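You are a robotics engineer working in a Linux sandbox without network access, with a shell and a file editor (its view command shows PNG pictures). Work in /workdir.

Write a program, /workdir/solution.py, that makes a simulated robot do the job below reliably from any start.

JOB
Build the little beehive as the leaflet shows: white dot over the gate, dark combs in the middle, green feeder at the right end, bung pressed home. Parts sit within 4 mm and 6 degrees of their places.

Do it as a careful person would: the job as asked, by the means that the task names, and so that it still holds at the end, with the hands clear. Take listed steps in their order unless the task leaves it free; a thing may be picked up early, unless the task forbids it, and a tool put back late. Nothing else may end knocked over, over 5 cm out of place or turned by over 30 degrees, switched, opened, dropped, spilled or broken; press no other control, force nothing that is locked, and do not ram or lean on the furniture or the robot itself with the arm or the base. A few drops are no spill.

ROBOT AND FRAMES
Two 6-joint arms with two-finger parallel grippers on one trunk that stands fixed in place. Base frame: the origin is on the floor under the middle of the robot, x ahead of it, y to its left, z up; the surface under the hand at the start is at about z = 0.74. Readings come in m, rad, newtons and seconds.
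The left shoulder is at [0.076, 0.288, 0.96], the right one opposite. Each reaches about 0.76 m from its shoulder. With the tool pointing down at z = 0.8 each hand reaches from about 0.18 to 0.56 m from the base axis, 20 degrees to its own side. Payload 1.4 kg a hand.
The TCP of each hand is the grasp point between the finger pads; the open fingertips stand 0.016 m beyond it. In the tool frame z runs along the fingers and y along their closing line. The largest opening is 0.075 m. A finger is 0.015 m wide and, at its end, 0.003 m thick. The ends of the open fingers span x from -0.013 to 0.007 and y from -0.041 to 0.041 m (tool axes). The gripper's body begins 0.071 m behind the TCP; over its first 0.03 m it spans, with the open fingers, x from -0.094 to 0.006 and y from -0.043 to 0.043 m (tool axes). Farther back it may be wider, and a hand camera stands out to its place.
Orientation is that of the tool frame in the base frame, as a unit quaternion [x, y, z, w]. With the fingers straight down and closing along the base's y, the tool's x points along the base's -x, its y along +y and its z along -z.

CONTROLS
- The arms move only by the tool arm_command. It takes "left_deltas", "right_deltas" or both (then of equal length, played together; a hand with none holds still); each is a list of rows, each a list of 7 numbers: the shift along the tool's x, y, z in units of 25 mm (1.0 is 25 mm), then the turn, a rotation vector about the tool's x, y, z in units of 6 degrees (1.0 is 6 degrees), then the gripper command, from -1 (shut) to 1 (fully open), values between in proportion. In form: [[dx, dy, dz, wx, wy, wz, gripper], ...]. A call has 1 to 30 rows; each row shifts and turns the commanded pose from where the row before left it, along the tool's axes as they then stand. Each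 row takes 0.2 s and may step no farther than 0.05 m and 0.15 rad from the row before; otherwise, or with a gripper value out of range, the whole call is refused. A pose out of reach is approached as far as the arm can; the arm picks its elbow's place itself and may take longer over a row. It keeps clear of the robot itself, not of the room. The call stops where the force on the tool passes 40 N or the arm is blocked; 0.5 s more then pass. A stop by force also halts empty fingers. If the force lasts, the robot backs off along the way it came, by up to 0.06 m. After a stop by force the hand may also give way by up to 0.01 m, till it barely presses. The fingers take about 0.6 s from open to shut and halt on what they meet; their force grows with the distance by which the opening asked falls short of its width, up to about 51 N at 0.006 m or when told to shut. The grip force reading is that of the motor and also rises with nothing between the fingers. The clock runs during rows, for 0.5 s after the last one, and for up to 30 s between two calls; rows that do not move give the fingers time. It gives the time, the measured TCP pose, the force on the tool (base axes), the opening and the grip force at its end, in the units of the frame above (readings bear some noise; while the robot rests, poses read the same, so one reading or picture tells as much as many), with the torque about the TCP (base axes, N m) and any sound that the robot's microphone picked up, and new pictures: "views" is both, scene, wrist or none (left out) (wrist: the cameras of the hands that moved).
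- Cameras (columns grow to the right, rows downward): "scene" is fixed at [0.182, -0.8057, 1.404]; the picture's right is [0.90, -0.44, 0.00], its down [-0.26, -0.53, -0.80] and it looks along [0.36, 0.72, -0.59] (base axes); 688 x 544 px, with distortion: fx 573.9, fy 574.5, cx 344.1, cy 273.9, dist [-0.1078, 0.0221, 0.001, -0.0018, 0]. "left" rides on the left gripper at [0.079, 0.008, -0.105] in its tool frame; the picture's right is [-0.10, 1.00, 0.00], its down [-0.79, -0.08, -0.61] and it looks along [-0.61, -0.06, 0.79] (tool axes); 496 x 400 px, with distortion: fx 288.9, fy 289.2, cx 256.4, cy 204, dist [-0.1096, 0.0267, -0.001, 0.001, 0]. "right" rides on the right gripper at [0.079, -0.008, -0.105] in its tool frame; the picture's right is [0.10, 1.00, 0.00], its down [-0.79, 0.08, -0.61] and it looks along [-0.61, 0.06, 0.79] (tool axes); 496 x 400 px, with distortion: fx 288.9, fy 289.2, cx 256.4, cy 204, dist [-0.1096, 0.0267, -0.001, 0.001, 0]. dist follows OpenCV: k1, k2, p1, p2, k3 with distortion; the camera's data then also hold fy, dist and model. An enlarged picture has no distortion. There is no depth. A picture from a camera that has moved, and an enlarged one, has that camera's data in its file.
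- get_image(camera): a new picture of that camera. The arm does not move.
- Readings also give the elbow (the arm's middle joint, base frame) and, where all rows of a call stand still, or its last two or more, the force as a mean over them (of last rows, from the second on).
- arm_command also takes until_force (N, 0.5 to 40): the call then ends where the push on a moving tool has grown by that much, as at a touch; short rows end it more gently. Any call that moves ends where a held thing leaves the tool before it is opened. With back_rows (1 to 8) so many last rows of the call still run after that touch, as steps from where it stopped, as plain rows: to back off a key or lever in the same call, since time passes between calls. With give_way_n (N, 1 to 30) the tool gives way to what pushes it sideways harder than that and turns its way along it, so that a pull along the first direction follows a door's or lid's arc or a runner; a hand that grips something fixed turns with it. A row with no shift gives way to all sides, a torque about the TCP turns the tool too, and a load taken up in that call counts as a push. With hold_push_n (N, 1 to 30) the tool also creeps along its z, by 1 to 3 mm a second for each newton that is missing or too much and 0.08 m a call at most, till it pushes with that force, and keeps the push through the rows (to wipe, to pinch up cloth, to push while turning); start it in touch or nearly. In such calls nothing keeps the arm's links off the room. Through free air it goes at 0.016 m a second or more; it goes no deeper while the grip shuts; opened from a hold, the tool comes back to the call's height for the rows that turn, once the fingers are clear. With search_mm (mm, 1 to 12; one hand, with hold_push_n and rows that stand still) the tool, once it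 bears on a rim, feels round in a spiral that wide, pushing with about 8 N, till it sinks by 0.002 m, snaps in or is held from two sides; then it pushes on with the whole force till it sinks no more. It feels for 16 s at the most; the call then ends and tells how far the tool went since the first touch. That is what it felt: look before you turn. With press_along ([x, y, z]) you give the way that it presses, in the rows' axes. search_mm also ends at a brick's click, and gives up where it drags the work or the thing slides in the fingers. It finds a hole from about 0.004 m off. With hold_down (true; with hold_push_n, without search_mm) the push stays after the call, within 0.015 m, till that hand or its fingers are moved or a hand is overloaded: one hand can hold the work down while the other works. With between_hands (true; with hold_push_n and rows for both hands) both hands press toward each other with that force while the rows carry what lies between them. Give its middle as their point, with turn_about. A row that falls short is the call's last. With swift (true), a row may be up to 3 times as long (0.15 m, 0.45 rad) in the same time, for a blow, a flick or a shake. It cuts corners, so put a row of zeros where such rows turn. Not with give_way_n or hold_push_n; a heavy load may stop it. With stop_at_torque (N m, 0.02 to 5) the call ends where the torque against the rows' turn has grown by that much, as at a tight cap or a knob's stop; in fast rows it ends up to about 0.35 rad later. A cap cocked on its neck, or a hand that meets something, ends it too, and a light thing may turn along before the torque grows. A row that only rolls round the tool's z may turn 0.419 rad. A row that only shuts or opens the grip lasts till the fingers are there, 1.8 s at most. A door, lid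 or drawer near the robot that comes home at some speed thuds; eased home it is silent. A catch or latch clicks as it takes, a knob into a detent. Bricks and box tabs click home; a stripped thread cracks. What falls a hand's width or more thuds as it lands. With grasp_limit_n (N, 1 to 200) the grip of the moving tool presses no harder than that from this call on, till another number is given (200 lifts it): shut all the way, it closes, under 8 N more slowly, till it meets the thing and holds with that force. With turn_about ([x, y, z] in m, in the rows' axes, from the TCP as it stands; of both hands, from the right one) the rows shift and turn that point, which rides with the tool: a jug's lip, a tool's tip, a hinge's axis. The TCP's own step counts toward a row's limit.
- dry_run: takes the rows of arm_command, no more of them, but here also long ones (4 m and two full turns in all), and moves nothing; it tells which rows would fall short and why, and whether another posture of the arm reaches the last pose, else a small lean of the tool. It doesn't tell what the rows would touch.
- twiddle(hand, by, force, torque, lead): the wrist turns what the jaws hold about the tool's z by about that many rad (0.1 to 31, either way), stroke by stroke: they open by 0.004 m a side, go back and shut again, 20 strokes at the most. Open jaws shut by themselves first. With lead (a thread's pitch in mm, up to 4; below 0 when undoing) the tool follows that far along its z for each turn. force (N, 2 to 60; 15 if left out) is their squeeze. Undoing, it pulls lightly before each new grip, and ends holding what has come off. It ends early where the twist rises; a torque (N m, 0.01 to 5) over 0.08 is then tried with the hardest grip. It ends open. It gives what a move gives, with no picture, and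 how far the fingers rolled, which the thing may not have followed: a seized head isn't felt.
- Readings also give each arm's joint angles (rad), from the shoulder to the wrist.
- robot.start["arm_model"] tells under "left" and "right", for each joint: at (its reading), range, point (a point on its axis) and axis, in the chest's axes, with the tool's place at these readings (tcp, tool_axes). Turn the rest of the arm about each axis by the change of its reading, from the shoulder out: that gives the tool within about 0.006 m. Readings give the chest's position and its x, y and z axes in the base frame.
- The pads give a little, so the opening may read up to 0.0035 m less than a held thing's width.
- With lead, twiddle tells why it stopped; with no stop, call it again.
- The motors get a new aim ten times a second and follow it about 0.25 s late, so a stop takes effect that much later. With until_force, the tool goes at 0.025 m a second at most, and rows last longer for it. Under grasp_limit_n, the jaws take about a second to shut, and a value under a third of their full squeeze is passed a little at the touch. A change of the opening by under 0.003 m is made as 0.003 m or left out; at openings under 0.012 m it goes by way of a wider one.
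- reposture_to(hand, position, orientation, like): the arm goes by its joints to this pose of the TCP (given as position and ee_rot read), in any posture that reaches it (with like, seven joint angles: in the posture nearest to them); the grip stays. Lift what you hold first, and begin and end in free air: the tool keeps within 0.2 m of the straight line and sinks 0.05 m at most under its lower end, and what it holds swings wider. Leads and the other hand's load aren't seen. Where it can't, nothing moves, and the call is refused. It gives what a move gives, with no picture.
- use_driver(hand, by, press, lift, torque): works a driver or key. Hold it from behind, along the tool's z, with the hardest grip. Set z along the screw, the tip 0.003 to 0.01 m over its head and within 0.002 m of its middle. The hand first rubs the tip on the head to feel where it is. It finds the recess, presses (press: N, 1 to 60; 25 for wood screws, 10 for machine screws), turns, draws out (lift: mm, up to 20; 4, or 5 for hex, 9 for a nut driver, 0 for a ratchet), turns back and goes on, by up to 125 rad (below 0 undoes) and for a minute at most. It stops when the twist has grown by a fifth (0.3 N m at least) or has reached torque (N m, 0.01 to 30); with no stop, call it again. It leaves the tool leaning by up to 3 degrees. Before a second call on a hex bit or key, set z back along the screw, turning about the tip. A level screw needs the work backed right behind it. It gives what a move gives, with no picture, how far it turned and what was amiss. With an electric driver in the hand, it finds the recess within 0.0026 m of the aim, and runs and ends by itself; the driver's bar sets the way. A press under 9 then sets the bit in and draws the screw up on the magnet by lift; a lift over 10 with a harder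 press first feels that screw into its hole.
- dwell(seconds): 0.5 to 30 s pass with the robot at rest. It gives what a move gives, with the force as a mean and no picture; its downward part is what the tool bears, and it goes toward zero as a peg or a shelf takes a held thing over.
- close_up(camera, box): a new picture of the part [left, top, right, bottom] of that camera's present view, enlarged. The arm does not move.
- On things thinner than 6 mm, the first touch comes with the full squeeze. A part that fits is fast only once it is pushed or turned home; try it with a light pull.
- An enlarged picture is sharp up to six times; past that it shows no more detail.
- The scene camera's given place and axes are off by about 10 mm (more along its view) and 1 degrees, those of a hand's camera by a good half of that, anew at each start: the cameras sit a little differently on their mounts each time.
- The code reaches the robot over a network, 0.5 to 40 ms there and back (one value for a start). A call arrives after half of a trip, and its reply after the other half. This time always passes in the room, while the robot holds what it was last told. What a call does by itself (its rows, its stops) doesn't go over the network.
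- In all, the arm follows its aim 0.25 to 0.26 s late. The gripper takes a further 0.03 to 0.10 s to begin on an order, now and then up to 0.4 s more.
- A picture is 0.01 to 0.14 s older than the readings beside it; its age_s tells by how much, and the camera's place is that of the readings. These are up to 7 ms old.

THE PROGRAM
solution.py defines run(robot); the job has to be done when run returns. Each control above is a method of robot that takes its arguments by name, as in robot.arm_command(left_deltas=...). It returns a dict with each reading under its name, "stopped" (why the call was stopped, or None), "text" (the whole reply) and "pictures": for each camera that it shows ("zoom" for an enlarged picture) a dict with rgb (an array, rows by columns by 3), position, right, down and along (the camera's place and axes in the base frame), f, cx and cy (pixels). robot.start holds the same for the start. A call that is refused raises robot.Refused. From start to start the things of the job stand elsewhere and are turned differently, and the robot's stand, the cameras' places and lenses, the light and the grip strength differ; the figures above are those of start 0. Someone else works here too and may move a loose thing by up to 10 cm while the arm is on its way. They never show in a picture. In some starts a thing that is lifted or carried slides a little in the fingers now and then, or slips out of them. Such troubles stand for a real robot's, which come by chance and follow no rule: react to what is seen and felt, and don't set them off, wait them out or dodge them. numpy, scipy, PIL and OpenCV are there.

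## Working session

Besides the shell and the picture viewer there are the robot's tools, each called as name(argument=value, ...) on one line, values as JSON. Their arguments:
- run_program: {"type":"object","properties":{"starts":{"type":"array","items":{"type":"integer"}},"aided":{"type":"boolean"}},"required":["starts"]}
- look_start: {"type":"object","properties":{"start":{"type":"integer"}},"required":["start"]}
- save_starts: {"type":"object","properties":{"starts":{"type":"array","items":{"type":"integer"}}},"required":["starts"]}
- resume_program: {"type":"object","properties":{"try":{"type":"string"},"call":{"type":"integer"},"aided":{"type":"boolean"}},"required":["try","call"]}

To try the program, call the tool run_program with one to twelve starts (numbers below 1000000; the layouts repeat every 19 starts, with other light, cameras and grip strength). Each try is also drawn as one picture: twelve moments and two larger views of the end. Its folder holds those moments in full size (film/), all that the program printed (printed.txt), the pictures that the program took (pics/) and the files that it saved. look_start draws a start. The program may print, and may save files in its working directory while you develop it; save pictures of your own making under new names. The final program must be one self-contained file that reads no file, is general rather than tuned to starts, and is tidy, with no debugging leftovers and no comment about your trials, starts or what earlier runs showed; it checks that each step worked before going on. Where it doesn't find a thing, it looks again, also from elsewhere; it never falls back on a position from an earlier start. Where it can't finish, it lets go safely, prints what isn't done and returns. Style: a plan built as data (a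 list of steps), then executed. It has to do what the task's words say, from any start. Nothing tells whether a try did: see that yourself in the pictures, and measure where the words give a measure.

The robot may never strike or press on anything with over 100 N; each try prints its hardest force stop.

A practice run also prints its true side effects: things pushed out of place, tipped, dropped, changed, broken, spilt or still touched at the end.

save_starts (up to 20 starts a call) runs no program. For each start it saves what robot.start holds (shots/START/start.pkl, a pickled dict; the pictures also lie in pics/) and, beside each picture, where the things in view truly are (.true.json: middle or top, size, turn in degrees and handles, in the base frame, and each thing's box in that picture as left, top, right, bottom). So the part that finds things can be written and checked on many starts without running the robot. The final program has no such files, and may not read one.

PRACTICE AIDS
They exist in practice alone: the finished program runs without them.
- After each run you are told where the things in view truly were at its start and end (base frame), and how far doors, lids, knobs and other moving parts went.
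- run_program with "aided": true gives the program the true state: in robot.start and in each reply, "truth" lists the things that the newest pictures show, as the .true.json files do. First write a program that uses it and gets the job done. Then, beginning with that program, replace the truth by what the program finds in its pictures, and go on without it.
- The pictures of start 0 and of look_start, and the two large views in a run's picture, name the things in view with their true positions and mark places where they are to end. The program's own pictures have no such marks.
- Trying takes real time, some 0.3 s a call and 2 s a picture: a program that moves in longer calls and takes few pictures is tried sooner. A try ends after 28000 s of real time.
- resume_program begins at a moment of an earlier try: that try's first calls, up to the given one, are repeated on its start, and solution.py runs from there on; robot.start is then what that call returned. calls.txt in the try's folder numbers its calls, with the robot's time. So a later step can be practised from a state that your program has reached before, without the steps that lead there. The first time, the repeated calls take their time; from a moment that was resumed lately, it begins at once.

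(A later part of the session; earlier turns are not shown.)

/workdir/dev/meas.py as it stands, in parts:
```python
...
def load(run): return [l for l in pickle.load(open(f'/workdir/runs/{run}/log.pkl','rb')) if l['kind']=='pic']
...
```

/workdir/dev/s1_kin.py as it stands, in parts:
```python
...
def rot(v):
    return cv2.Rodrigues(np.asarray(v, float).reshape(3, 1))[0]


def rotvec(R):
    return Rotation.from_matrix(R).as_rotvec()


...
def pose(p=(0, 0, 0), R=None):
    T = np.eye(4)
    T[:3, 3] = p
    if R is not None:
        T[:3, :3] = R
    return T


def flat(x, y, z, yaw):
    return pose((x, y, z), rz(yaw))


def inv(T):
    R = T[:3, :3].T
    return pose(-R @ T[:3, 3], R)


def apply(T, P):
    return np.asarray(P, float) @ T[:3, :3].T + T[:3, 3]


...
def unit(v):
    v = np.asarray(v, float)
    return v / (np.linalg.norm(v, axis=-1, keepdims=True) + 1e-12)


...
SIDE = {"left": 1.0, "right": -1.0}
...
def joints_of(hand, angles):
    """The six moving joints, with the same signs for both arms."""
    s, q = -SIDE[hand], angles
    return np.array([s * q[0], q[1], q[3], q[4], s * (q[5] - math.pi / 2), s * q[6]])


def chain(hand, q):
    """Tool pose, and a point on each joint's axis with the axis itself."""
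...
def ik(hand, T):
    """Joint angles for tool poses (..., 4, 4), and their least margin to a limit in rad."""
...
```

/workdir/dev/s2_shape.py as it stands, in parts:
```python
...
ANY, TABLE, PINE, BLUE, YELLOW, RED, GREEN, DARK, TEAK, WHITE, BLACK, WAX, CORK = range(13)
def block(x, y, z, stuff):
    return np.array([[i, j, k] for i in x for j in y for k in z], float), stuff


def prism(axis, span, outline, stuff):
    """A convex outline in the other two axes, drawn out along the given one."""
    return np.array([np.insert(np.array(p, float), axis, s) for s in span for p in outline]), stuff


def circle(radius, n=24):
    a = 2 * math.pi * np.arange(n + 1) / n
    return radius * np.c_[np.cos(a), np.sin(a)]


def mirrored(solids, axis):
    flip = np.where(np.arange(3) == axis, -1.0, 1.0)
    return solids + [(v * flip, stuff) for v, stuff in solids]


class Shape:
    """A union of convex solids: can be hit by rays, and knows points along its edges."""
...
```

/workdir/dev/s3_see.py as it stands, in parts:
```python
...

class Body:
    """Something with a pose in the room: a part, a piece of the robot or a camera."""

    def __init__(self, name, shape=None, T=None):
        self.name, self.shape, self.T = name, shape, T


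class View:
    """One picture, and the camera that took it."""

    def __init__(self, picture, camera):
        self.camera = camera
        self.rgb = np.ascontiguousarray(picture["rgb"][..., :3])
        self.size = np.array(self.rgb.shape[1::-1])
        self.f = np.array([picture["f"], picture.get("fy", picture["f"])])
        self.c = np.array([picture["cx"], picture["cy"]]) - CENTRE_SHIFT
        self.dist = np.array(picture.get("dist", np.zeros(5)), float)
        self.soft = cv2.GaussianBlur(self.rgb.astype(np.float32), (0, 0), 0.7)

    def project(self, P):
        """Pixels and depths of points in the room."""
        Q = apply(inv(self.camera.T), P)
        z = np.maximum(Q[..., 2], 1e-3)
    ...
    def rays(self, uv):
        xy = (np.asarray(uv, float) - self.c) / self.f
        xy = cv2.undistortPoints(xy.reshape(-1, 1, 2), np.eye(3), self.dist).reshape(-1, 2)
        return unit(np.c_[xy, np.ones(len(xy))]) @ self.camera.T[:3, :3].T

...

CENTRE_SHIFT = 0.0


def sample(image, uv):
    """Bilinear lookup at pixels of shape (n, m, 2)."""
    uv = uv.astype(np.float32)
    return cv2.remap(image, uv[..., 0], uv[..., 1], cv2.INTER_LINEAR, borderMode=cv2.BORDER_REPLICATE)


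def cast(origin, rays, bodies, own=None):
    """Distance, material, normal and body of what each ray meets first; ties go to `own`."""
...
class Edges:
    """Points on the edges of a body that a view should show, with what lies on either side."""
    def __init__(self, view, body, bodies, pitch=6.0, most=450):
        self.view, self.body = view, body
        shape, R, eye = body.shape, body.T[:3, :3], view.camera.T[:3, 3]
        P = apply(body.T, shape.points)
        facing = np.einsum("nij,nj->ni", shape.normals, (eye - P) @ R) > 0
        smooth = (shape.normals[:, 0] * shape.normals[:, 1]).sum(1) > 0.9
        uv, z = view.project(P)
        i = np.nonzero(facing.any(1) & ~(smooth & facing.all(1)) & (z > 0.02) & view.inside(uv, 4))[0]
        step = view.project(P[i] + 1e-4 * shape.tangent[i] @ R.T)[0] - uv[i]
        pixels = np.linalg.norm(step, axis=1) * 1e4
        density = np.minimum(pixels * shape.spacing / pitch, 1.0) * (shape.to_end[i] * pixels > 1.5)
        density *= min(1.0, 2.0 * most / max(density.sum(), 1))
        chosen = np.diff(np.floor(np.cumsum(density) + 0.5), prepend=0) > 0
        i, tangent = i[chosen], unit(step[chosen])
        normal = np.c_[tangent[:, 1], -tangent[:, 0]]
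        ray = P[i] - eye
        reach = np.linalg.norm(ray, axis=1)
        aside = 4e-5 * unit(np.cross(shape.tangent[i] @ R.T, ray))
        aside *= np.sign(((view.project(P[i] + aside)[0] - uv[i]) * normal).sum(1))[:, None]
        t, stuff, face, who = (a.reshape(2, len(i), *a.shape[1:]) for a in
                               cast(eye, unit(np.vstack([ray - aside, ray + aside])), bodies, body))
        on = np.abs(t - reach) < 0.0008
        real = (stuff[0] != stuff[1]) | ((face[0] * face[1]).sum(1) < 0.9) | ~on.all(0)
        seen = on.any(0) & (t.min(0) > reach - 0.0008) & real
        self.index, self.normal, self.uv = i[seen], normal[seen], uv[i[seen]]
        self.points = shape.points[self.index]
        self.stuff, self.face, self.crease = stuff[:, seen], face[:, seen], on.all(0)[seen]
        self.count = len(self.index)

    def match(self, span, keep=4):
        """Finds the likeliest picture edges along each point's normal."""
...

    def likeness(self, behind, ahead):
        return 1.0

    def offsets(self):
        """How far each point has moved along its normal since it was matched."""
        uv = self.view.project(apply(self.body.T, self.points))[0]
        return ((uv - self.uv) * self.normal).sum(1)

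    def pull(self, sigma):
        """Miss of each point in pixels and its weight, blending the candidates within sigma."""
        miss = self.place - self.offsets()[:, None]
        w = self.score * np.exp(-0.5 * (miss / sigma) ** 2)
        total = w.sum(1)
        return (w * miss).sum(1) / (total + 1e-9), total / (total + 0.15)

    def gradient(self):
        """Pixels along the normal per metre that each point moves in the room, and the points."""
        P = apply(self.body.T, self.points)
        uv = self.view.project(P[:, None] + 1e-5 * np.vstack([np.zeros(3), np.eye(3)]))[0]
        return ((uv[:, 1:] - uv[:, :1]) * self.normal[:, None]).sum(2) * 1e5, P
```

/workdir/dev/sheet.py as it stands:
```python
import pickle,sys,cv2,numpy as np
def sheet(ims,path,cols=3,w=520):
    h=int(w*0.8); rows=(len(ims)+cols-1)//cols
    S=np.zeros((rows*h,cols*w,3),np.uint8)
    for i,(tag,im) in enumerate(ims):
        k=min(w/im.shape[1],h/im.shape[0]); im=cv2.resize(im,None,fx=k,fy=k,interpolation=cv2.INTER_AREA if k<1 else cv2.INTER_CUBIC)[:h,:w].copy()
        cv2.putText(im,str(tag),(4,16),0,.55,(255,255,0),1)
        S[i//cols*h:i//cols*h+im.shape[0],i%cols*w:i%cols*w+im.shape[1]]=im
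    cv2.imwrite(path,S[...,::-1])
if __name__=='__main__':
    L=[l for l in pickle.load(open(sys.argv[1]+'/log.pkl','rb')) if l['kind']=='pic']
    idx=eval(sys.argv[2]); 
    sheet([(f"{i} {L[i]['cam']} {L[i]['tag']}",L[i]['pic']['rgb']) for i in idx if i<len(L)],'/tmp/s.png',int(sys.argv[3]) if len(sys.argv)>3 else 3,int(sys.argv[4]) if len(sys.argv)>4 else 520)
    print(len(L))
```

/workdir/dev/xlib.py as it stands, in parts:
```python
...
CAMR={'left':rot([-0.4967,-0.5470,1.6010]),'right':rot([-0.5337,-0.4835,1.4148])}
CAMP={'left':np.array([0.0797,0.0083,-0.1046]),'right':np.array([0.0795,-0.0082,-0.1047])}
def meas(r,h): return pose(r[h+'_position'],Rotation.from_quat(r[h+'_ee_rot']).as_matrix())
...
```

```bash
cd /workdir/dev; ls ../runs; cat > t6.py <<'EOF'
from xlib import *
import sys
np.set_printoptions(precision=1,suppress=True,linewidth=170)
for run in sys.argv[1:]:
    L=pickle.load(open(f'../runs/{run}/log.pkl','rb')); prev=None; k=0
    for l in L:
        if l['kind']!='move': continue
        qc=ik('left',l['cmd'])[0]; qm=ik('left',meas(l['r'],'left'))[0]
        tag=l.get('tag','')
        if tag and tag!='pre':
            k+=1
            if tag!='ramp' or k%2==0: print(tag,(qm-qc)*1000,(qm-prev)*1000 if tag=='ramp' else (np.sign(qc-pc2) if tag=='rand' else ''), l['r']['left_wrist_force'] if tag=='rand' else '')
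        prev=qm
        if tag: pc2=qc
EOF
python3 t6.py $(ls ../runs | tail -2 | head -1)
```

```text
002_start0
003_start0
004_start10
005_start10
006_start1
006_start11
0+ [-3.6 -9.9 15.1  9.6 -3.6 -8.4]  
0- [-0.3 -8.8 12.1 11.4 -4.6 -6.9]  
1+ [ -0.7 -16.3  10.3   8.5  -6.3  -7. ]  
1- [-0.3 13.5  9.   8.7 -5.3 -6.7]  
2+ [  0.5  13.2 -14.6   6.   -5.9  -6. ]  
2- [ 0.6 13.7 13.4  8.  -5.1 -5.8]  
3+ [  1.6  14.   12.6 -15.8  -6.1  -6.8]  
3- [-0.8 12.4 13.9 13.2 -5.7 -7. ]  
4+ [ 0.3 13.1 12.3 11.6 -9.6 -7.3]  
4- [ 0.1 11.8 14.   8.2 15.2 -6.4]  
5+ [ -0.4  12.5  12.3   9.1   8.7 -17.8]  
5- [ 0.6 12.9  9.3 11.3  9.2 13.7]  
ramp [-3.5  6.1  5.6  3.8  1.2  5.9] [ 0.5  0.1 -0.1 -0.1 -2.2 -1.1] 
ramp [-7.4  0.4 -0.7 -2.1 -4.4 -0.1] [-0.6 -0.4  1.  -0.6 -2.2 -0.2] 
ramp [-7.4 -7.1 -1.8 -9.1 -7.  -4.7] [ 0.  -0.4  0.9 -0.5  0.   0. ] 
ramp [ -8.5 -10.8  -4.2  -8.6  -8.2  -8.7] [ 2.6  1.6 -2.2  5.   2.7  2.1] 
ramp [ -9.3 -17.4  -4.6 -15.3  -8.6 -10.5] [ 4.4 -0.   4.   0.3  5.3  3.4] 
ramp [ -7.3 -18.1 -11.9 -12.8 -10.5  -9.1] [ 1.8  3.3  0.1  4.7 -1.8  2.4] 
ramp [ -2.5 -12.6 -11.2  -9.7  -5.1  -7.8] [6.7 0.6 4.7 3.1 5.6 5.9] 
ramp [ -5.7 -19.7  -5.9 -17.3  -6.6  -9.4] [ 2.2 -0.7  5.9 -1.   2.7  3.8] 
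ramp [-0.5 -8.1 -2.8 -3.7  0.3 -4. ] [-1.2  4.1 -2.8  2.6 -0.7 -1. ] 
ramp [ 3.1 -4.5  5.1  0.8  6.   1.6] [ 0.4  0.1 -0.1  0.2  2.1  0. ] 
ramp [ 4.6  1.5 11.1  6.5  9.2  7.5] [-0.6  0.2 -0.7  0.5 -0.2 -0.5] 
ramp [ 5.1  8.9 14.7 11.   9.4  7. ] [-2.2  0.7 -1.7  0.8 -3.  -3.8] 
ramp [ 2.8 13.1 22.4 10.1  5.5  8.1] [-2.9 -0.1 -0.3  0.  -4.9 -2.1] 
ramp [ 5.4 17.5 26.   7.8 10.4  6.6] [-2.6 -1.  -1.9 -7.4 -0.6 -4.8] 
ramp [ 4.6 15.8 25.8  6.9  9.7  8.7] [-0.2 -8.7  2.  -7.8  0.7 -0.6] 
ramp [ 3.2 22.  24.3 13.9  7.8 10.9] [-3.   0.5 -4.3  1.8 -1.  -2.9] 
ramp [-1.  13.8 20.   2.1  0.4  4.8] [ 1.2  0.2 -0.7 -1.6 -1.8 -0.5] 
ramp [-3.6  7.4 14.1 -3.5 -2.8 -0.4] [ 1.4  0.1 -0.6  0.6  2.5  1. ] 
ramp [ -6.    0.5  10.1 -10.5  -7.8  -5.1] [ 3.  -0.7  1.7 -1.   0.8  0.9] 
ramp [ -7.4  -2.9  -0.1 -10.7  -9.2 -11.4] [ 0.5  0.7 -0.9  2.4  4.  -0.2] 
ramp [ -5.2 -10.2  -3.6 -13.1  -6.1  -8.7] [ 6.1 -1.8  2.   0.3  8.1  4.6] 
ramp [ -7.7 -15.5  -9.2  -7.9 -10.  -13.4] [ 2.8 -0.3  0.9  5.9  2.2  0.6] 
ramp [ -5.3 -20.7   0.7 -13.8  -8.7 -14. ] [ 2.8  0.4  4.1 -0.3  2.3  0.4] 
ramp [ -6.7 -19.5  -5.8 -11.4  -8.1 -14. ] [ 1.2  3.  -0.5  4.1  4.2  2.8] 
rand [ -1.8   9.5  26.7 -17.1  -8.6  -9.8] [ 1. -1. -1.  1.  1.  1.] [1.3, -0.8, -1.2]
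rand [  0.8 -23.2  13.7 -17.3   9.3  10.3] [-1.  1. -1.  1. -1. -1.] [-2.2, -0.6, -1.1]
rand [ 1.5 19.7 -2.5  4.  16.5 13.7] [-1. -1.  1. -1. -1. -1.] [6.3, -1.7, 1.7]
rand [ -5.3  18.1  -6.3 -11.3  13.9   8.2] [-1. -1.  1.  1. -1. -1.] [4.1, -2.2, 1.1]
rand [ -1.1  15.3  -6.1  14.5  -9.6 -12.2] [ 1. -1.  1. -1.  1.  1.] [3.9, -0.4, 1.4]
rand [ -4.8  -5.3  -4.1  16.1  -7.8 -13.6] [ 1. -1.  1. -1.  1.  1.] [1.3, -1.0, 1.4]
rand [  1.3 -11.8  23.  -15.3  -7.8 -10.1] [ 1.  1. -1.  1.  1.  1.] [-1.3, -1.2, -1.7]
rand [  1.4 -16.1  23.5 -19.   14.1  10.7] [-1.  1. -1.  1. -1. -1.] [-5.7, -0.2, -1.6]
rand [-2.2  9.4 -8.  12.1 -6.4 12.8] [ 1. -1.  1. -1.  1. -1.] [2.1, 0.3, 2.0]
rand [ -2.1 -24.3  38.1 -22.7 -10.4 -10.1] [ 1.  1. -1.  1.  1.  1.] [-4.4, -2.0, -1.5]
rand [ 3.2 18.2 -6.6  8.7 14.9 12.4] [-1. -1.  1. -1. -1. -1.] [2.9, 0.7, 1.8]
rand [  3.2 -23.5  32.2 -20.2  -1.8  -9.2] [ 1.  1. -1.  1.  1.  1.] [-4.5, -1.0, -2.5]
rand [  1.4 -26.9   8.6 -22.5  11.4  12.3] [-1.  1.  1.  1. -1. -1.] [-0.9, 0.2, 0.5]
rand [ -0.  -24.1  29.5 -18.3  15.6   5.9] [-1.  1. -1.  1. -1. -1.] [-5.6, 3.6, -2.7]
rand [ -4.1  25.8 -10.4   7.4 -14.8 -12.1] [ 1. -1.  1. -1.  1.  1.] [4.4, 3.2, 2.3]
rand [ -2.2 -29.3  34.4 -21.2  11.5   6.9] [-1.  1. -1.  1. -1. -1.] [-6.9, 1.2, -2.3]
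rand [ -4.9  16.6  -7.    9.5 -10.8 -10.9] [ 1. -1.  1. -1.  1.  1.] [3.5, 1.1, 0.8]
rand [ 3.1 16.3 -7.7 13.8 18.1 16. ] [-1. -1.  1. -1. -1. -1.] [3.5, -1.2, 0.7]
rand [  0.8 -24.7  33.8 -22.9  -6.2 -14.8] [ 1.  1. -1.  1.  1.  1.] [-4.9, -1.5, -2.1]
rand [  8.    1.    4.3 -22.   15.9  15.9] [-1. -1.  1. -1. -1. -1.] [2.7, 0.2, 1.2]
rand [ -3.1 -21.8  21.1 -11.3  -6.4 -10.4] [ 1.  1. -1.  1.  1.  1.] [-5.6, -3.2, -3.3]
rand [  0.7 -22.8   6.1   1.9  13.3  10.9] [-1. -1.  1. -1. -1. -1.] [-2.0, 1.2, 0.4]
```

```bash
cd /workdir/dev; cat >> s2_shape.py <<'EOF'


def floor_shape():
    side = prism(1, (-33, 67), [(119.4, 16), (130.2, 16), (130.2, 28), (122.4, 28), (119.4, 23)], PINE)
    back = prism(0, (-90, 90), [(91.3, 16), (102, 16), (102, 28), (94.3, 28), (91.3, 23)], PINE)
    post = [block((36.2, 43.6), (-78.5, -57.5), (16, 36), PINE)]
    for s in (-1, 1):
        cheek = [(4.7, 16), (10.5, 16), (10.5, 36), (6.2, 36), (4.7, 34)]
        post.append(prism(0, (24.2, 36.2), [(-68 + s * y, z) for y, z in cheek], PINE))
    return Shape([block((-131, 131), (-103, 103), (0, 16), PINE), back] + mirrored([side] + post, 0))


def box_shape():
    walls = [block((-104, 104), (67, 73), (0, 110), BLUE), block((-104, 104), (-73, -67), (10, 110), BLUE)]
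    walls += mirrored([block((104, 118), (-73, 73), (0, 110), BLUE), block((24.5, 104), (-73, -67), (0, 10), BLUE)], 0)
    teeth = [prism(1, (59, 67), [(x - 7.4, 97), (x + 7.4, 97), (x + 7.4, 107), (x + 4.5, 110), (x - 4.5, 110),
                                 (x - 7.4, 107)], PINE) for x in range(-68, 69, 34)]
    teeth += mirrored([prism(1, (59, 67), [(94.6, 97), (104, 97), (104, 110), (97.5, 110), (94.6, 107)], PINE)], 0)
    ledges = [block((-104, 104), (59, 67), (0, 97), PINE), block((-104, 104), (-67, -59), (10, 97), PINE)]
    dot = prism(1, (-73.3, -72), circle(20.3)[:-1] + [0, 65.4], WHITE)
    return Shape(walls + ledges + mirrored(teeth, 1) + [dot])


def frame_shape(wood, filling, half):
    bars = [block((-9, 9), (-66, 66), (85, 97), wood), block((-7, 7), (-48, 48), (0, 7), wood)]
    return Shape(bars + mirrored([block((-7, 7), (48, 55), (0, 85), wood)], 1)
                 + [block((-half, half), (-48, 48), (7, 85), filling)])


def crown_shape():
    outer, inner = circle(26.2), circle(18)
    collar = [prism(2, (8, 24), [outer[k], outer[k + 1], inner[k + 1], inner[k]], PINE) for k in range(24)]
    return Shape([block((-118, 118), (-73, 73), (0, 8), PINE), prism(2, (7, 8.1), inner[:-1], ANY)] + collar)


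def roof_shape():
    return Shape([block((-130.5, 130.5), (-85.5, 85.5), (0, 65), YELLOW), block((-49, 49), (-10, 10), (65, 90), DARK)])


def bung_shape():
    return Shape([prism(2, (0, 14), circle(16)[:-1], CORK), prism(2, (14, 30), circle(19)[:-1], DARK)], 0.001)


def gate_shape():
    return Shape([block((-35, 35), (-4, 4), (10, 38), RED)] + mirrored([block((12, 35), (-4, 4), (0, 10), RED)], 0), 0.001)


def holder_shape():
    return Shape([block((-40, 40), (-22, 22), (0, 6), TEAK)] + mirrored([block((-40, 40), (5.5, 22), (6, 16), TEAK)], 1))


def rack_shape():
    rail = [block((-125, 125), (58.5, 70), (70, 94), TEAK)]
    rail += [block((max(x - 10, -125), min(x + 10, 125)), (58.5, 70), (94, 98), TEAK) for x in range(-123, 124, 41)]
    return Shape(mirrored([block((125, 133), (-70, 70), (0, 96), TEAK)], 0) + mirrored(rail, 1))


def finger_shape(sign):
    cuts = [(16, -5.2, 6.9, 0, 2.8), (-12.3, -25.9, 8.3, 0, 6.6), (-49.7, -64.5, 8.9, 3.7, 21.6), (-66, -80, 9, 4.5, 23)]
    rings = [block((x0, x1), (sign * y0, sign * y1), (z,), BLACK)[0] for z, x0, x1, y0, y1 in cuts]
    return Shape([(np.vstack(rings[k:k + 2]), BLACK) for k in range(3)], 0.001)


def palm_shape():
    """The gripper's body and wrist motor, and the camera on its stalk."""
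    return Shape([block((-94, 8), (-62, 62), (-100, -63), BLACK), block((-80, -10), (-34, 34), (-200, -100), BLACK),
                  block((-10, 70), (-14, 14), (-135, -112), BLACK), block((80, 105), (-22, 22), (-135, -106), BLACK)], 0.02)


def link_shape(length, half):
    return Shape([block((-half, half), (-half, half), (-half, 1000 * length + half), ANY)], 0.02)
EOF
python3 - <<'EOF'
import re
s=open('s3_see.py').read()
s=s.replace('''class Body:
    """Something with a pose in the room: a part, a piece of the robot or a camera."""

    def __init__(self, name, shape=None, T=None):
        self.name, self.shape, self.T = name, shape, T
''','''class Body:
    """Something with a pose (a part, a piece of the robot, a camera), riding on its parent if it has one."""

    def __init__(self, name, shape=None, local=None, parent=None):
        self.name, self.shape, self.local, self.parent = name, shape, local, parent

    @property
    def T(self):
        return self.local if self.parent is None else self.parent.T @ self.local

    @T.setter
    def T(self, T):
        self.local = T if self.parent is None else inv(self.parent.T) @ T

    def attach(self, parent):
        T = self.T
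        self.parent = parent
        self.T = T

    def line(self):
        return [self] + ([] if self.parent is None else self.parent.line())
''')
s=s.replace(' - CENTRE_SHIFT','').replace('''CENTRE_SHIFT = 0.0


''','')
s+='''

def spread(mm, deg):
    """Covariance of a pose in its own axes, from standard deviations."""
    return np.diag(np.r_[np.broadcast_to(mm, 3) / 1000, np.radians(np.broadcast_to(deg, 3))] ** 2)


def twist(A, B):
    D = inv(A) @ B
    return np.r_[D[:3, 3], rotvec(D[:3, :3])]


class Fit:
    """Moves free bodies till the edges of the shown ones lie on the edges in the pictures."""

    def __init__(self, views, shown, bodies, free):
        self.views, self.shown, self.bodies = views, shown, bodies
        self.free = list(free)
        self.prior = [body.local.copy() for body in free]
        self.stiff = [np.linalg.inv(free[body]) for body in free]
        self.edges, self.H = [], None

    def collect(self, span, pitch=6.0):
        self.edges = []
        for view in self.views:
            pixels = span(view) if callable(span) else span
            for body in self.shown:
                edges = Edges(view, body, self.bodies, pitch)
                if edges.count >= 3:
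                    edges.match(int(pixels))
                    edges.span = pixels
                    self.edges.append(edges)

    def slopes(self, edges):
        """Pixels along each normal per unit of each free body's motion, and pixels per metre."""
        g, P = edges.gradient()
        J = np.zeros((edges.count, 6 * len(self.free)))
        riding, looking = edges.body.line(), edges.view.camera.line()
        for k, body in enumerate(self.free):
            sign = (body in riding) - (body in looking)
            if sign:
                T = body.T
                J[:, 6 * k:6 * k + 6] = sign * np.c_[g @ T[:3, :3], np.cross(P - T[:3, 3], g) @ T[:3, :3]]
        return J, np.linalg.norm(g, axis=1)

    def step(self, share):
        """One Gauss-Newton step; candidates count within that share of the searched span."""
        n = 6 * len(self.free)
        H, b = np.zeros((n, n)), np.zeros(n)
        for k, body in enumerate(self.free):
            part = slice(6 * k, 6 * k + 6)
            H[part, part] = self.stiff[k]
            b[part] = -self.stiff[k] @ twist(self.prior[k], body.local)
        for edges in self.edges:
            sigma = max(1.0, share * edges.span)
            if getattr(edges, "fit", None) is not self:
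                edges.fit, (edges.J, edges.scale) = self, self.slopes(edges)
            miss, w = edges.pull(sigma)
            w = w * np.minimum(1.0, edges.length / 0.008) / (0.5 * sigma ** 2 + (0.0003 * edges.scale) ** 2)
            H += edges.J.T @ (edges.J * w[:, None])
            b += edges.J.T @ (w * miss)
        d = np.linalg.solve(H, b)
        for k, body in enumerate(self.free):
            body.local = body.local @ pose(d[6 * k:6 * k + 3], rot(d[6 * k + 3:6 * k + 6]))
        self.H = H

    def refine(self, span):
        """Closes in from a doubt of about span pixels (a number, or a function of the view)."""
        of = span if callable(span) else lambda view: span
        for factor, least in ((1.0, 6), (0.4, 5), (0.0, 4)):
            self.collect(lambda view: max(least, factor * of(view)))
            for share in (0.4, 0.3, 0.22, 0.15, 0.1) if factor else (0.3, 0.2, 0.2, 0.2):
                self.step(share)
        return self

    def covariance(self, body):
        k = 6 * self.free.index(body)
        return np.linalg.inv(self.H)[k:k + 6, k:k + 6]

    def quality(self, body=None, view=None):
        """The share of the expected outline that was found, and how many points were expected."""
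        found = total = 0.0
        for edges in self.edges:
            if body in (None, edges.body) and view in (None, edges.view):
                near = np.abs(edges.place - edges.offsets()[:, None]) < 1.2 + 0.0005 * edges.scale[:, None]
                clear = edges.stuff[0] != edges.stuff[1]
                found += np.minimum(1.0, 2 * (edges.score * near).max(1))[clear].sum()
                total += clear.sum()
        return found / max(total, 1.0), int(total)
'''
s=s.replace('''        self.count = len(self.index)
''','''        self.length = (shape.spacing / density[chosen])[seen]
        self.count = len(self.index)
''')
open('s3_see.py','w').write(s)
EOF
cat > dv.py <<'EOF'
# offline helpers
from s3_see import *
import pickle, json, sys
from sheet import sheet
from xlib import CAMR,CAMP,meas
np.set_printoptions(precision=2,suppress=True,linewidth=170)
SH={'hive floor':floor_shape(),'hive box':box_shape(),'crown board':crown_shape(),'hive roof':roof_shape(),'cork bung':bung_shape(),'entrance gate':gate_shape(),'gate block':holder_shape(),'frame rack':rack_shape(),
 'foundation frame':frame_shape(PINE,WAX,1),'comb frame':frame_shape(DARK,DARK,10),'frame feeder':frame_shape(GREEN,GREEN,11)}
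FING=[finger_shape(-1),finger_shape(1)]; PALM=palm_shape()
def campose(p):
    R=np.c_[p['right'],p['down'],p['along']]; u,_,v=np.linalg.svd(R); return pose(p['position'],u@v)
def truebodies(truth):
    return [Body(t['name'],SH[t['name']],flat(*t['centre'][:2],t['foot_top_z'][0],math.radians(t['yaw']))) for t in truth if t['name'] in SH]
def handbodies(h,r):
    hand=Body(h,PALM,meas(r,h)); g=r[h+'_finger_gap']
    f=[Body('f',FING[k],pose((0,s*g/2,0)),hand) for k,s in enumerate((-1,1))]
    return hand,f,Body('cam',None,pose(CAMP[h],CAMR[h]),hand)
def overlay(v,E,k=2,sig=1.5,rad=11):
    im=cv2.resize(v.rgb,None,fx=k,fy=k,interpolation=cv2.INTER_CUBIC)
    for e in E:
        if e.view is not v: continue
        uv=v.project(apply(e.body.T,e.points))[0]
        w=e.pull(sig)[1] if hasattr(e,'score') else np.ones(e.count)
        for (u,vv),ww in zip(uv,w): cv2.circle(im,(int(((u+.5)*k-.5)*8),int(((vv+.5)*k-.5)*8)),rad,(0,220,0) if ww>.5 else (255,0,255),-1,cv2.LINE_AA,3)
    return im
def load(run): return [l for l in pickle.load(open(f'/workdir/runs/{run}/log.pkl','rb')) if l['kind']=='pic']
def start(s):
    st=pickle.load(open(f'/workdir/shots/{s}/start.pkl','rb')); d={}
    for c in ['scene','left','right']:
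        for t in json.load(open(f'/workdir/shots/{s}/pics/000_{c}.true.json'))['things']: d[t['name'],tuple(t['centre'])]=t
    return st,list(d.values())
def coarse(fit,cam,span):
    v=fit.views[0]; fit.collect(span,10)
    g=np.arange(-span,span+1,2.); D=np.stack(np.meshgrid(g,g),-1).reshape(-1,2)
    sc=sum((e.score[None]*np.exp(-.5*((e.place[None]-(D@e.normal.T)[:,:,None])/3)**2)).max(2).sum(1) for e in fit.edges)
    d=D[np.argmax(sc)]/v.f; C=v.camera.T; C2=pose(C[:3,3],C[:3,:3]@rot([d[1],-d[0],0]))
    cam.T=C2@inv(C)@cam.T
EOF
cat > t7.py <<'EOF'
from dv import *
S={}; ims=[]
for s in range(19):
    st,tr=start(s); B=truebodies(tr); p=st['pictures']['scene']
    cam=Body('scene',None,campose(p)); v=View(p,cam); occ=[]
    for h in SIDE:
        hand,f,c=handbodies(h,st); occ+=[hand]+f
        _,pts,ax=chain(h,joints_of(h,st[h+'_joint angles']))
        for a,b in zip(pts[1:4],pts[2:5]):
            z=unit(b-a); occ.append(Body('l',link_shape(np.linalg.norm(b-a),48),pose(a,np.c_[np.cross(ax[1],z),ax[1],z])))
    free={cam:spread(10,1)}; free.update({b:spread((.5,.5,.3),(.05,.05,.4)) for b in B})
    F=Fit([v],B,B+occ,free); coarse(F,cam,24); F.refine(6)
    print(s,twist(campose(p),cam.T)*[1e3,1e3,1e3,57.3,57.3,57.3],np.round(F.quality(),2))
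    ims.append((s,overlay(v,F.edges)))
    uv=np.stack(np.meshgrid(np.arange(4,684,2.),np.arange(4,540,2.)),-1); sh=uv.shape[:2]
    t,stuff,n,who=cast(cam.T[:3,3],v.rays(uv.reshape(-1,2)),B+occ)
    r=v.rays(uv.reshape(-1,2)); P=cam.T[:3,3]+r*((.74-cam.T[2,3])/r[:,2])[:,None]
    c=np.array([b.T[:3,3] for b in B]); tab=(who<0)&(P[:,0]>c[:,0].min())&(P[:,0]<c[:,0].max())&(P[:,1]>c[:,1].min())&(P[:,1]<c[:,1].max()); stuff[tab]=TABLE
    lab=(stuff*2+(n[:,2]>.7)).reshape(sh).astype(np.uint8); ok=cv2.erode(lab,np.ones((3,3)))==cv2.dilate(lab,np.ones((3,3)))
    col=sample(v.soft,uv)
    for k in np.unique(lab[ok]): S.setdefault(k,[]).append(col[ok&(lab==k)])
names='ANY, TABLE, PINE, BLUE, YELLOW, RED, GREEN, DARK, TEAK, WHITE, BLACK, WAX, CORK'.split(', ')
for k in sorted(S):
    C=np.log(np.vstack(S[k])+12); f=np.c_[C[:,0]-C[:,1],C[:,2]-C[:,1],np.vstack(S[k]).max(1)]
    print(names[k//2],k%2,len(C),*[np.percentile(f[:,i],[2,16,50,84,98]) for i in range(3)])
sheet([ims[i] for i in (3,4,9)],'/tmp/s.png',3,640)
EOF
time python3 t7.py
```

```text
0 [ -3.63 -12.06   0.12  -0.76  -0.37  -0.53] [  0.95 447.  ]
1 [-4.61 -3.91 -7.38 -0.28  0.64  0.03] [  0.96 485.  ]
2 [ 5.09  5.27 19.36 -0.57 -0.27  1.02] [  0.94 350.  ]
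3 [ 1.78 -2.33 -8.21 -0.59  1.07 -0.74] [  0.88 273.  ]
4 [  7.35  -2.58 -17.92  -0.09   0.08  -0.47] [  0.87 490.  ]
5 [-13.61  -9.13 -12.27  -0.8    0.38  -0.75] [  0.95 397.  ]
6 [ 4.36  2.95  1.48  0.36  0.94 -0.14] [  0.97 359.  ]
7 [ 1.41 -0.11  9.13 -0.4  -0.47 -0.1 ] [  0.84 452.  ]
8 [ -7.55  -6.65 -13.88   0.16   0.03   0.01] [  0.86 393.  ]
9 [-0.19 -8.52  0.25  0.23  0.6  -1.6 ] [  0.94 335.  ]
10 [ 0.03  3.66 -0.54  0.05  0.61  0.33] [  0.9 376. ]
11 [-6.32 -4.5  -2.89 -1.07 -0.14  0.5 ] [  0.92 250.  ]
12 [  9.26 -11.87  25.04  -0.34  -0.9    0.14] [  0.9 475. ]
13 [-11.76 -10.07  -8.86  -0.36   0.24  -0.66] [  0.9 327. ]
14 [  3.51  -6.07 -17.01  -0.76  -0.03   0.58] [  0.94 345.  ]
15 [ -5.48  -4.02 -16.15   0.23  -0.24  -0.67] [  0.89 375.  ]
16 [-0.23 -4.96 -3.75 -0.48  0.15 -0.07] [  0.9 443. ]
17 [ 8.75 -2.39 -5.11 -0.35 -0.1   0.36] [  0.93 497.  ]
18 [  7.64 -13.33  -7.68  -1.29   0.03   0.26] [  0.93 470.  ]
ANY 0 183663 [-0.26 -0.09 -0.04  0.09  0.46] [-0.32 -0.15  0.02  0.08  0.15] [ 20.98  38.06  81.13 215.99 248.43]
ANY 1 1239360 [-0.27 -0.17  0.03  0.3   0.47] [-0.37 -0.25 -0.15  0.03  0.15] [ 21.19  55.45 140.66 194.71 253.57]
TABLE 1 33961 [0.06 0.09 0.13 0.17 0.24] [-0.27 -0.22 -0.19 -0.15 -0.13] [ 87.31 119.54 149.07 172.79 198.98]
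PINE 0 2738 [0.09 0.12 0.16 0.24 0.31] [-0.5  -0.41 -0.38 -0.34 -0.27] [ 72.34 121.21 156.25 176.65 199.01]
PINE 1 34112 [0.03 0.07 0.09 0.13 0.2 ] [-0.34 -0.3  -0.26 -0.22 -0.17] [190.39 208.92 222.72 249.2  254.78]
BLUE 0 8761 [-0.54 -0.52 -0.48 -0.42 -0.34] [0.24 0.29 0.33 0.38 0.41] [ 77.15 127.31 162.   178.22 200.85]
BLUE 1 122 [-0.49 -0.48 -0.46 -0.44 -0.39] [0.22 0.22 0.24 0.26 0.26] [207.74 210.97 220.49 225.64 228.84]
YELLOW 0 6681 [0.07 0.11 0.16 0.22 0.28] [-0.99 -0.91 -0.85 -0.8  -0.75] [ 74.37 122.22 150.76 171.98 197.66]
YELLOW 1 36474 [0.04 0.06 0.07 0.11 0.17] [-0.76 -0.67 -0.62 -0.58 -0.54] [182.11 208.9  226.28 248.02 254.81]
RED 0 67 [1.16 1.27 1.33 1.4  1.45] [-0.2  -0.17 -0.14 -0.11 -0.07] [ 90.77 105.83 113.42 123.42 139.16]
GREEN 0 552 [-0.73 -0.51 -0.36 -0.21 -0.02] [-0.69 -0.56 -0.47 -0.36 -0.23] [ 4.59 10.61 17.52 30.58 91.03]
GREEN 1 1091 [-0.73 -0.7  -0.65 -0.6  -0.56] [-0.51 -0.48 -0.45 -0.42 -0.36] [147.51 154.25 165.21 189.48 206.13]
DARK 0 1669 [-0.04  0.17  0.41  0.5   0.55] [-0.59 -0.46 -0.38 -0.28 -0.1 ] [ 8.53 14.44 26.86 42.8  58.54]
DARK 1 3690 [0.27 0.31 0.35 0.4  0.47] [-0.31 -0.26 -0.22 -0.18 -0.14] [ 66.09  74.96  86.97 103.87 127.55]
TEAK 0 6041 [-0.01  0.37  0.4   0.45  0.53] [-0.48 -0.43 -0.4  -0.37  0.05] [ 36.15  87.44 111.81 129.55 147.05]
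TEAK 1 504 [0.27 0.35 0.42 0.5  0.54] [-0.46 -0.42 -0.38 -0.35 -0.3 ] [102.69 119.3  151.86 181.45 210.  ]
WHITE 0 70 [-0.04 -0.03 -0.01  0.07  0.08] [-0.03 -0.03 -0.    0.    0.01] [215.52 217.65 219.22 233.58 237.65]
BLACK 0 10763 [-0.15 -0.09 -0.05  0.08  0.4 ] [-0.26 -0.13  0.05  0.09  0.14] [ 22.3   33.71  51.44 106.18 208.73]
BLACK 1 5515 [-0.33 -0.09 -0.04  0.08  0.45] [-0.25 -0.04  0.07  0.12  0.24] [ 17.21  30.86  48.76  79.08 187.57]
WAX 0 1692 [0.13 0.18 0.25 0.33 0.43] [-0.94 -0.86 -0.76 -0.65 -0.5 ] [ 28.08  40.09  55.61  80.56 102.35]
real	0m9.387s
user	0m17.472s
sys	0m0.313s
```

```bash
cd /workdir/dev; python3 - <<'EOF'
s=open('s3_see.py').read()
s=s.replace('''    def likeness(self, behind, ahead):
        return 1.0
''','''    def likeness(self, behind, ahead):
        """How well the colours on the two sides suit what should lie there."""
        sides = (tones(behind), tones(ahead))
        own = [suits(sides[k], self.stuff[k][:, None]) for k in (0, 1)]
        result = np.ones(behind.shape[:2])
        for k in (0, 1):
            other = self.stuff[1 - k]
            same = suits(sides[k], other[:, None]) * (~np.isin(other, (ANY, PINE, TABLE)))[:, None]
            result *= np.where((self.stuff[k] == ANY)[:, None], 1 - 0.8 * same, 0.12 + 0.88 * own[k])
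        light = np.log(ALBEDO[self.stuff] * (0.7 + 0.3 * np.clip(self.face[..., 2], 0, 1)))
        expected = np.where((self.stuff == ANY).any(0), 0.0, light[1] - light[0])[:, None]
        wrong = (np.abs(expected) > 0.22) & (expected * (ahead.sum(2) - behind.sum(2)) < 0)
        return result * np.where(wrong, 0.15, 1.0)
''')
s=s.replace('''def sample(image, uv):''','''# Per material: bounds of log(red/green), log(blue/green) and the brightest channel; usual brightness.
PALETTE = {
    ANY: (-9, 9, -9, 9, 0, 255, 130), TABLE: (0.02, 0.28, -0.32, -0.06, 25, 225, 130),
    PINE: (0.0, 0.34, -0.58, -0.16, 45, 255, 200), BLUE: (-0.65, -0.22, 0.10, 0.5, 20, 255, 170),
    YELLOW: (0.0, 0.32, -1.2, -0.45, 40, 255, 180), RED: (0.7, 1.8, -0.35, 0.15, 40, 255, 100),
    GREEN: (-0.85, -0.2, -0.7, -0.15, 5, 230, 125), DARK: (0.2, 0.62, -0.55, -0.08, 5, 135, 60),
    TEAK: (0.28, 0.62, -0.52, -0.26, 30, 220, 115), WHITE: (-0.08, 0.08, -0.08, 0.08, 110, 255, 250),
    BLACK: (-0.16, 0.08, -0.1, 0.18, 0, 115, 50), WAX: (0.03, 0.45, -1.05, -0.42, 15, 255, 140),
    CORK: (0.1, 0.45, -0.7, -0.25, 30, 230, 130)}
BOUNDS = np.array([PALETTE[k][:6] for k in range(len(PALETTE))], np.float32)
ALBEDO = np.array([PALETTE[k][6] for k in range(len(PALETTE))], np.float32)


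def tones(colour):
    c = np.log(colour + 12)
    return c[..., 0] - c[..., 1], c[..., 2] - c[..., 1], colour.max(-1)


def suits(tone, stuff):
    """How well colours suit a material, from 0 to 1."""
    bounds, off = BOUNDS[stuff], 0.0
    for k, slack in enumerate((0.07, 0.07, 25.0)):
        off = off + (np.maximum(np.maximum(bounds[..., 2 * k] - tone[k], tone[k] - bounds[..., 2 * k + 1]), 0) / slack) ** 2
    return np.exp(-off)


def sample(image, uv):''')
open('s3_see.py','w').write(s)
EOF
cat > t8.py <<'EOF'
from dv import *
from scipy.optimize import least_squares
TAB=Body('table',Shape([block((250,950),(-700,750),(700,740),TABLE)],.05),np.eye(4))
for run,s in (('006_start11',11),('006_start1',1)):
    st,tr=start(s); L=load(run); h='left'
    hand,f,cam=handbodies(h,st); v=View(st['pictures'][h],cam)
    views=[v]+[View(l['pic'],cam) for l in L[::8]]
    F=Fit(views,f,f+[hand],{cam:spread(5,.35)}).refine(25); mount=cam.local.copy(); print('mount',twist(pose(CAMP[h],CAMR[h]),mount)*[1e3,1e3,1e3,57.3,57.3,57.3],F.quality())
    B=truebodies(tr); box=[b for b in B if b.name=='hive box']; D=[]
    for l in L:
        hand,f,cam=handbodies(h,l['r']); cam.local=mount; T0=hand.local.copy(); v=View(l['pic'],cam)
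        F=Fit([v],box,B+f+[hand,TAB],{hand:spread(15,4)}); coarse(F,hand,40); F.refine(8)
        q=ik(h,T0)[0]; e=np.r_[(hand.T[:3,3]-T0[:3,3])*1e3,np.degrees(rotvec(hand.T[:3,:3]@T0[:3,:3].T))]
        D.append((q,hand.T.copy(),l['tag'],ik(h,l['cmd'][h])[0]-q))
        if l['tag']!='rand' or len(D)%2: print(l['tag'],e,(ik(h,hand.T)[0]-q)*1e3,np.round(F.quality()[0],2), np.round(q,2) if l['tag']=='rand' else '')
    pickle.dump(D,open(f'/tmp/arm{s}.pkl','wb'))
EOF
time python3 t8.py
```

```text
mount [-0.48 -6.24 -1.95  0.15 -0.34  0.09] (np.float64(0.9492860230259925), 636)
0+ [-1.79 -1.61 -3.49 -0.09  3.39 -1.19] [ -4.56  48.37 -64.6   75.2    1.38  17.  ] 0.96 
0- [-1.88  0.13 -3.35 -0.18  3.37 -1.01] [  0.2   48.64 -65.53  75.65   3.03  18.01] 0.96 
1+ [-1.78  0.39 -3.59 -0.16  3.43 -0.95] [  0.59  50.06 -66.98  76.74   2.5   17.69] 0.96 
1- [-2.02  0.08 -4.34 -0.22  3.5  -0.95] [ -0.01  50.89 -65.08  75.23   2.42  16.76] 0.97 
2+ [-1.86  0.26 -4.52 -0.19  3.49 -1.02] [  0.28  51.46 -65.81  75.21   2.64  18.42] 0.95 
2- [-1.93 -0.22 -4.08 -0.22  3.52 -0.98] [ -0.83  51.41 -66.95  77.01   2.15  16.58] 0.97 
3+ [-1.2   0.15 -4.33 -0.11  3.21 -0.92] [ -0.53  48.94 -62.3   69.13   1.16  16.31] 0.95 
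3- [-2.59 -0.2  -4.2  -0.16  3.54 -1.05] [ -1.03  49.19 -62.84  75.32   1.39  17.95] 0.96 
4+ [-2.12  0.68 -4.17 -0.03  3.53 -0.93] [  0.08  50.67 -65.18  75.44  -0.8   17.73] 0.95 
4- [-1.77 -1.44 -4.31 -0.24  3.47 -1.06] [ -3.63  50.92 -65.16  75.07   2.13  15.23] 0.95 
5+ [-1.89 -0.74 -4.29 -0.33  3.42 -0.96] [ -1.19  50.19 -64.13  74.12   4.05  15.19] 0.96 
5- [-1.65 -0.18 -4.37 -0.12  3.54 -1.26] [ -1.24  52.79 -67.74  76.72   2.35  21.31] 0.97 
rand [-0.68 -2.98 -2.57 -0.81  3.27 -1.22] [ -7.13  57.15 -76.58  79.53   2.85  14.06] 0.94 [0.27 0.37 1.27 1.2  0.09 0.28]
rand [-2.72  4.09 -1.62  1.48  3.65 -1.35] [  6.46  51.72 -79.98  79.45   2.32  34.61] 0.79 [-0.37  0.58  1.07  1.34 -0.53 -1.26]
rand [-1.44 -1.27 -8.52  0.19  3.36 -0.9 ] [ -6.71  47.38 -22.39  33.35  -1.48  13.48] 0.9 [ 0.12 -0.46  2.39  0.45  0.04  0.04]
rand [-1.16 -2.22 -3.36 -0.27  3.26 -1.31] [  -4.79   70.89 -114.93  103.89    2.91   18.29] 0.93 [0.14 0.65 1.02 1.1  0.15 0.37]
rand [ 0.35 -5.19 -4.16 -1.    2.87 -1.29] [-10.27  57.99 -86.21  85.73   3.45  12.61] 0.86 [0.35 0.55 1.18 1.04 0.37 0.77]
rand [-0.5  -3.1  -3.17 -0.68  3.08 -1.25] [ -6.41  52.47 -75.81  80.71   4.07  15.29] 0.92 [0.26 0.42 1.35 0.95 0.16 0.36]
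rand [-2.42  5.69 -1.46  0.73  3.63 -1.16] [  13.04   59.76 -101.74   89.28    9.83   36.34] 0.9 [-0.24  0.63  0.92  1.35 -0.5  -1.13]
rand [-4.01  2.67 -2.22  0.03  3.59 -1.31] [   6.77   88.42 -158.74  123.15    9.06   29.99] 0.96 [-0.06  0.82  0.73  1.38 -0.34 -1.02]
rand [-1.63  3.81 -7.44  0.85  3.56 -1.24] [ 11.45  40.39 -36.74  49.85  13.13  32.62] 0.97 [-0.13  0.06  1.97  0.48 -0.32 -0.4 ]
rand [-2.11  0.77 -4.73 -0.09  3.36 -1.05] [  3.19  43.19 -40.61  53.66   6.37  21.  ] 0.97 [ 0.08  0.01  1.79  0.87 -0.12 -0.23]
rand [-3.16  4.87 -1.2   0.72  3.64 -1.1 ] [ 10.    53.04 -84.65  84.23   4.64  31.25] 0.86 [-0.22  0.62  1.09  1.29 -0.4  -1.22]
mount [-2.69 -0.01 -0.08  0.18 -0.41 -0.12] (np.float64(0.9073306129092262), 630)
0+ [-1.68  0.85  8.5   2.39 -3.22 -2.53] [-10.66 -61.26  58.54 -56.83 -19.18  46.57] 0.78 
0- [-1.86  2.63  8.28  2.41 -3.22 -2.37] [ -6.01 -61.49  59.86 -58.12 -18.4   48.17] 0.77 
1+ [-1.86  2.1   8.51  2.43 -3.12 -2.35] [ -7.51 -60.    56.92 -55.08 -19.18  47.02] 0.8 
1- [-1.62  2.45  7.74  2.35 -3.09 -2.43] [ -6.37 -59.05  58.81 -57.2  -18.13  48.2 ] 0.77 
2+ [-1.46  1.55  8.36  2.42 -3.08 -2.37] [ -8.87 -58.4   57.   -56.05 -19.63  46.  ] 0.79 
2- [-1.47  1.94  7.58  2.35 -3.17 -2.45] [ -7.78 -59.91  60.7  -59.66 -18.68  47.09] 0.77 
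3+ [-1.27  1.17  8.13  2.41 -3.23 -2.49] [ -9.69 -60.14  60.52 -60.45 -18.92  46.9 ] 0.77 
3- [-1.59  1.9   7.57  2.43 -3.08 -2.38] [ -8.86 -59.11  59.07 -57.32 -21.37  45.59] 0.75 
4+ [-1.38  1.52  7.76  2.49 -3.21 -2.43] [-10.1  -60.63  61.15 -60.41 -22.07  45.59] 0.76 
4- [-1.51  1.88  7.79  2.41 -3.15 -2.44] [ -8.46 -59.08  58.06 -56.54 -20.01  46.76] 0.76 
5+ [-1.55  1.61  7.82  2.35 -3.18 -2.43] [ -8.71 -59.96  59.37 -57.82 -19.25  45.97] 0.77 
5- [-1.56  1.52  7.57  2.46 -3.19 -2.53] [ -9.64 -60.38  61.22 -59.5  -20.59  47.44] 0.77 
rand [-1.    3.52  6.25  2.82 -3.15 -2.7 ] [ -4.85 -61.47  63.87 -62.9  -20.09  51.68] 0.8 [0.23 0.31 1.35 1.18 0.09 0.29]
rand [-3.19 -3.84  5.94  0.45 -2.49 -2.8 ] [-15.86 -73.23 102.21 -85.79 -12.52  39.04] 0.86 [-0.23  0.68  1.01  1.32 -0.43 -1.22]
rand [-2.57 -3.03  8.07  1.22 -2.79 -2.53] [-19.07 -57.64  59.28 -57.83 -19.32  36.64] 0.81 [-0.19  0.35  1.41  1.04 -0.34 -0.72]
rand [-4.27  5.56  9.42  4.39 -3.49 -1.71] [  8.71 -70.57  41.11 -28.44 -13.44  63.6 ] 0.79 [ 0.44 -0.14  2.2   0.52  0.5   0.64]
rand [-2.82  3.24 10.6   3.59 -3.14 -2.18] [ -5.98 -66.05  34.   -27.81 -21.25  53.74] 0.8 [ 0.25 -0.15  2.1   0.63  0.17  0.28]
rand [-2.18  2.23 10.73  2.68 -3.39 -2.04] [ -7.22 -62.32  48.61 -45.93 -18.49  47.91] 0.88 [0.07 0.11 1.98 0.46 0.06 0.08]
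rand [-1.13 -0.14  7.65  1.94 -3.28 -2.76] [-12.4  -60.65  64.24 -63.82 -17.9   46.37] 0.81 [-0.    0.37  1.46  0.94 -0.06 -0.2 ]
rand [-1.69  6.6   5.38  3.81 -3.28 -2.62] [  5.16 -61.94  74.2  -68.26 -19.52  62.61] 0.77 [0.48 0.47 1.29 1.17 0.43 1.04]
rand [-2.42  4.39  9.44  3.64 -3.06 -2.19] [ -0.84 -59.58  46.17 -43.23 -18.37  56.62] 0.8 [0.31 0.11 1.88 0.64 0.25 0.4 ]
rand [-1.54  2.32  7.74  2.63 -3.19 -2.51] [ -7.18 -61.81  63.09 -61.4  -19.6   49.01] 0.74 [0.14 0.31 1.6  0.84 0.04 0.09]
rand [-0.28  3.42  5.23  3.08 -3.51 -2.98] [ -4.26 -76.41 102.14 -87.41 -22.34  55.39] 0.84 [0.3  0.54 1.05 1.36 0.24 0.93]
real	0m4.639s
user	0m8.713s
sys	0m0.209s
```

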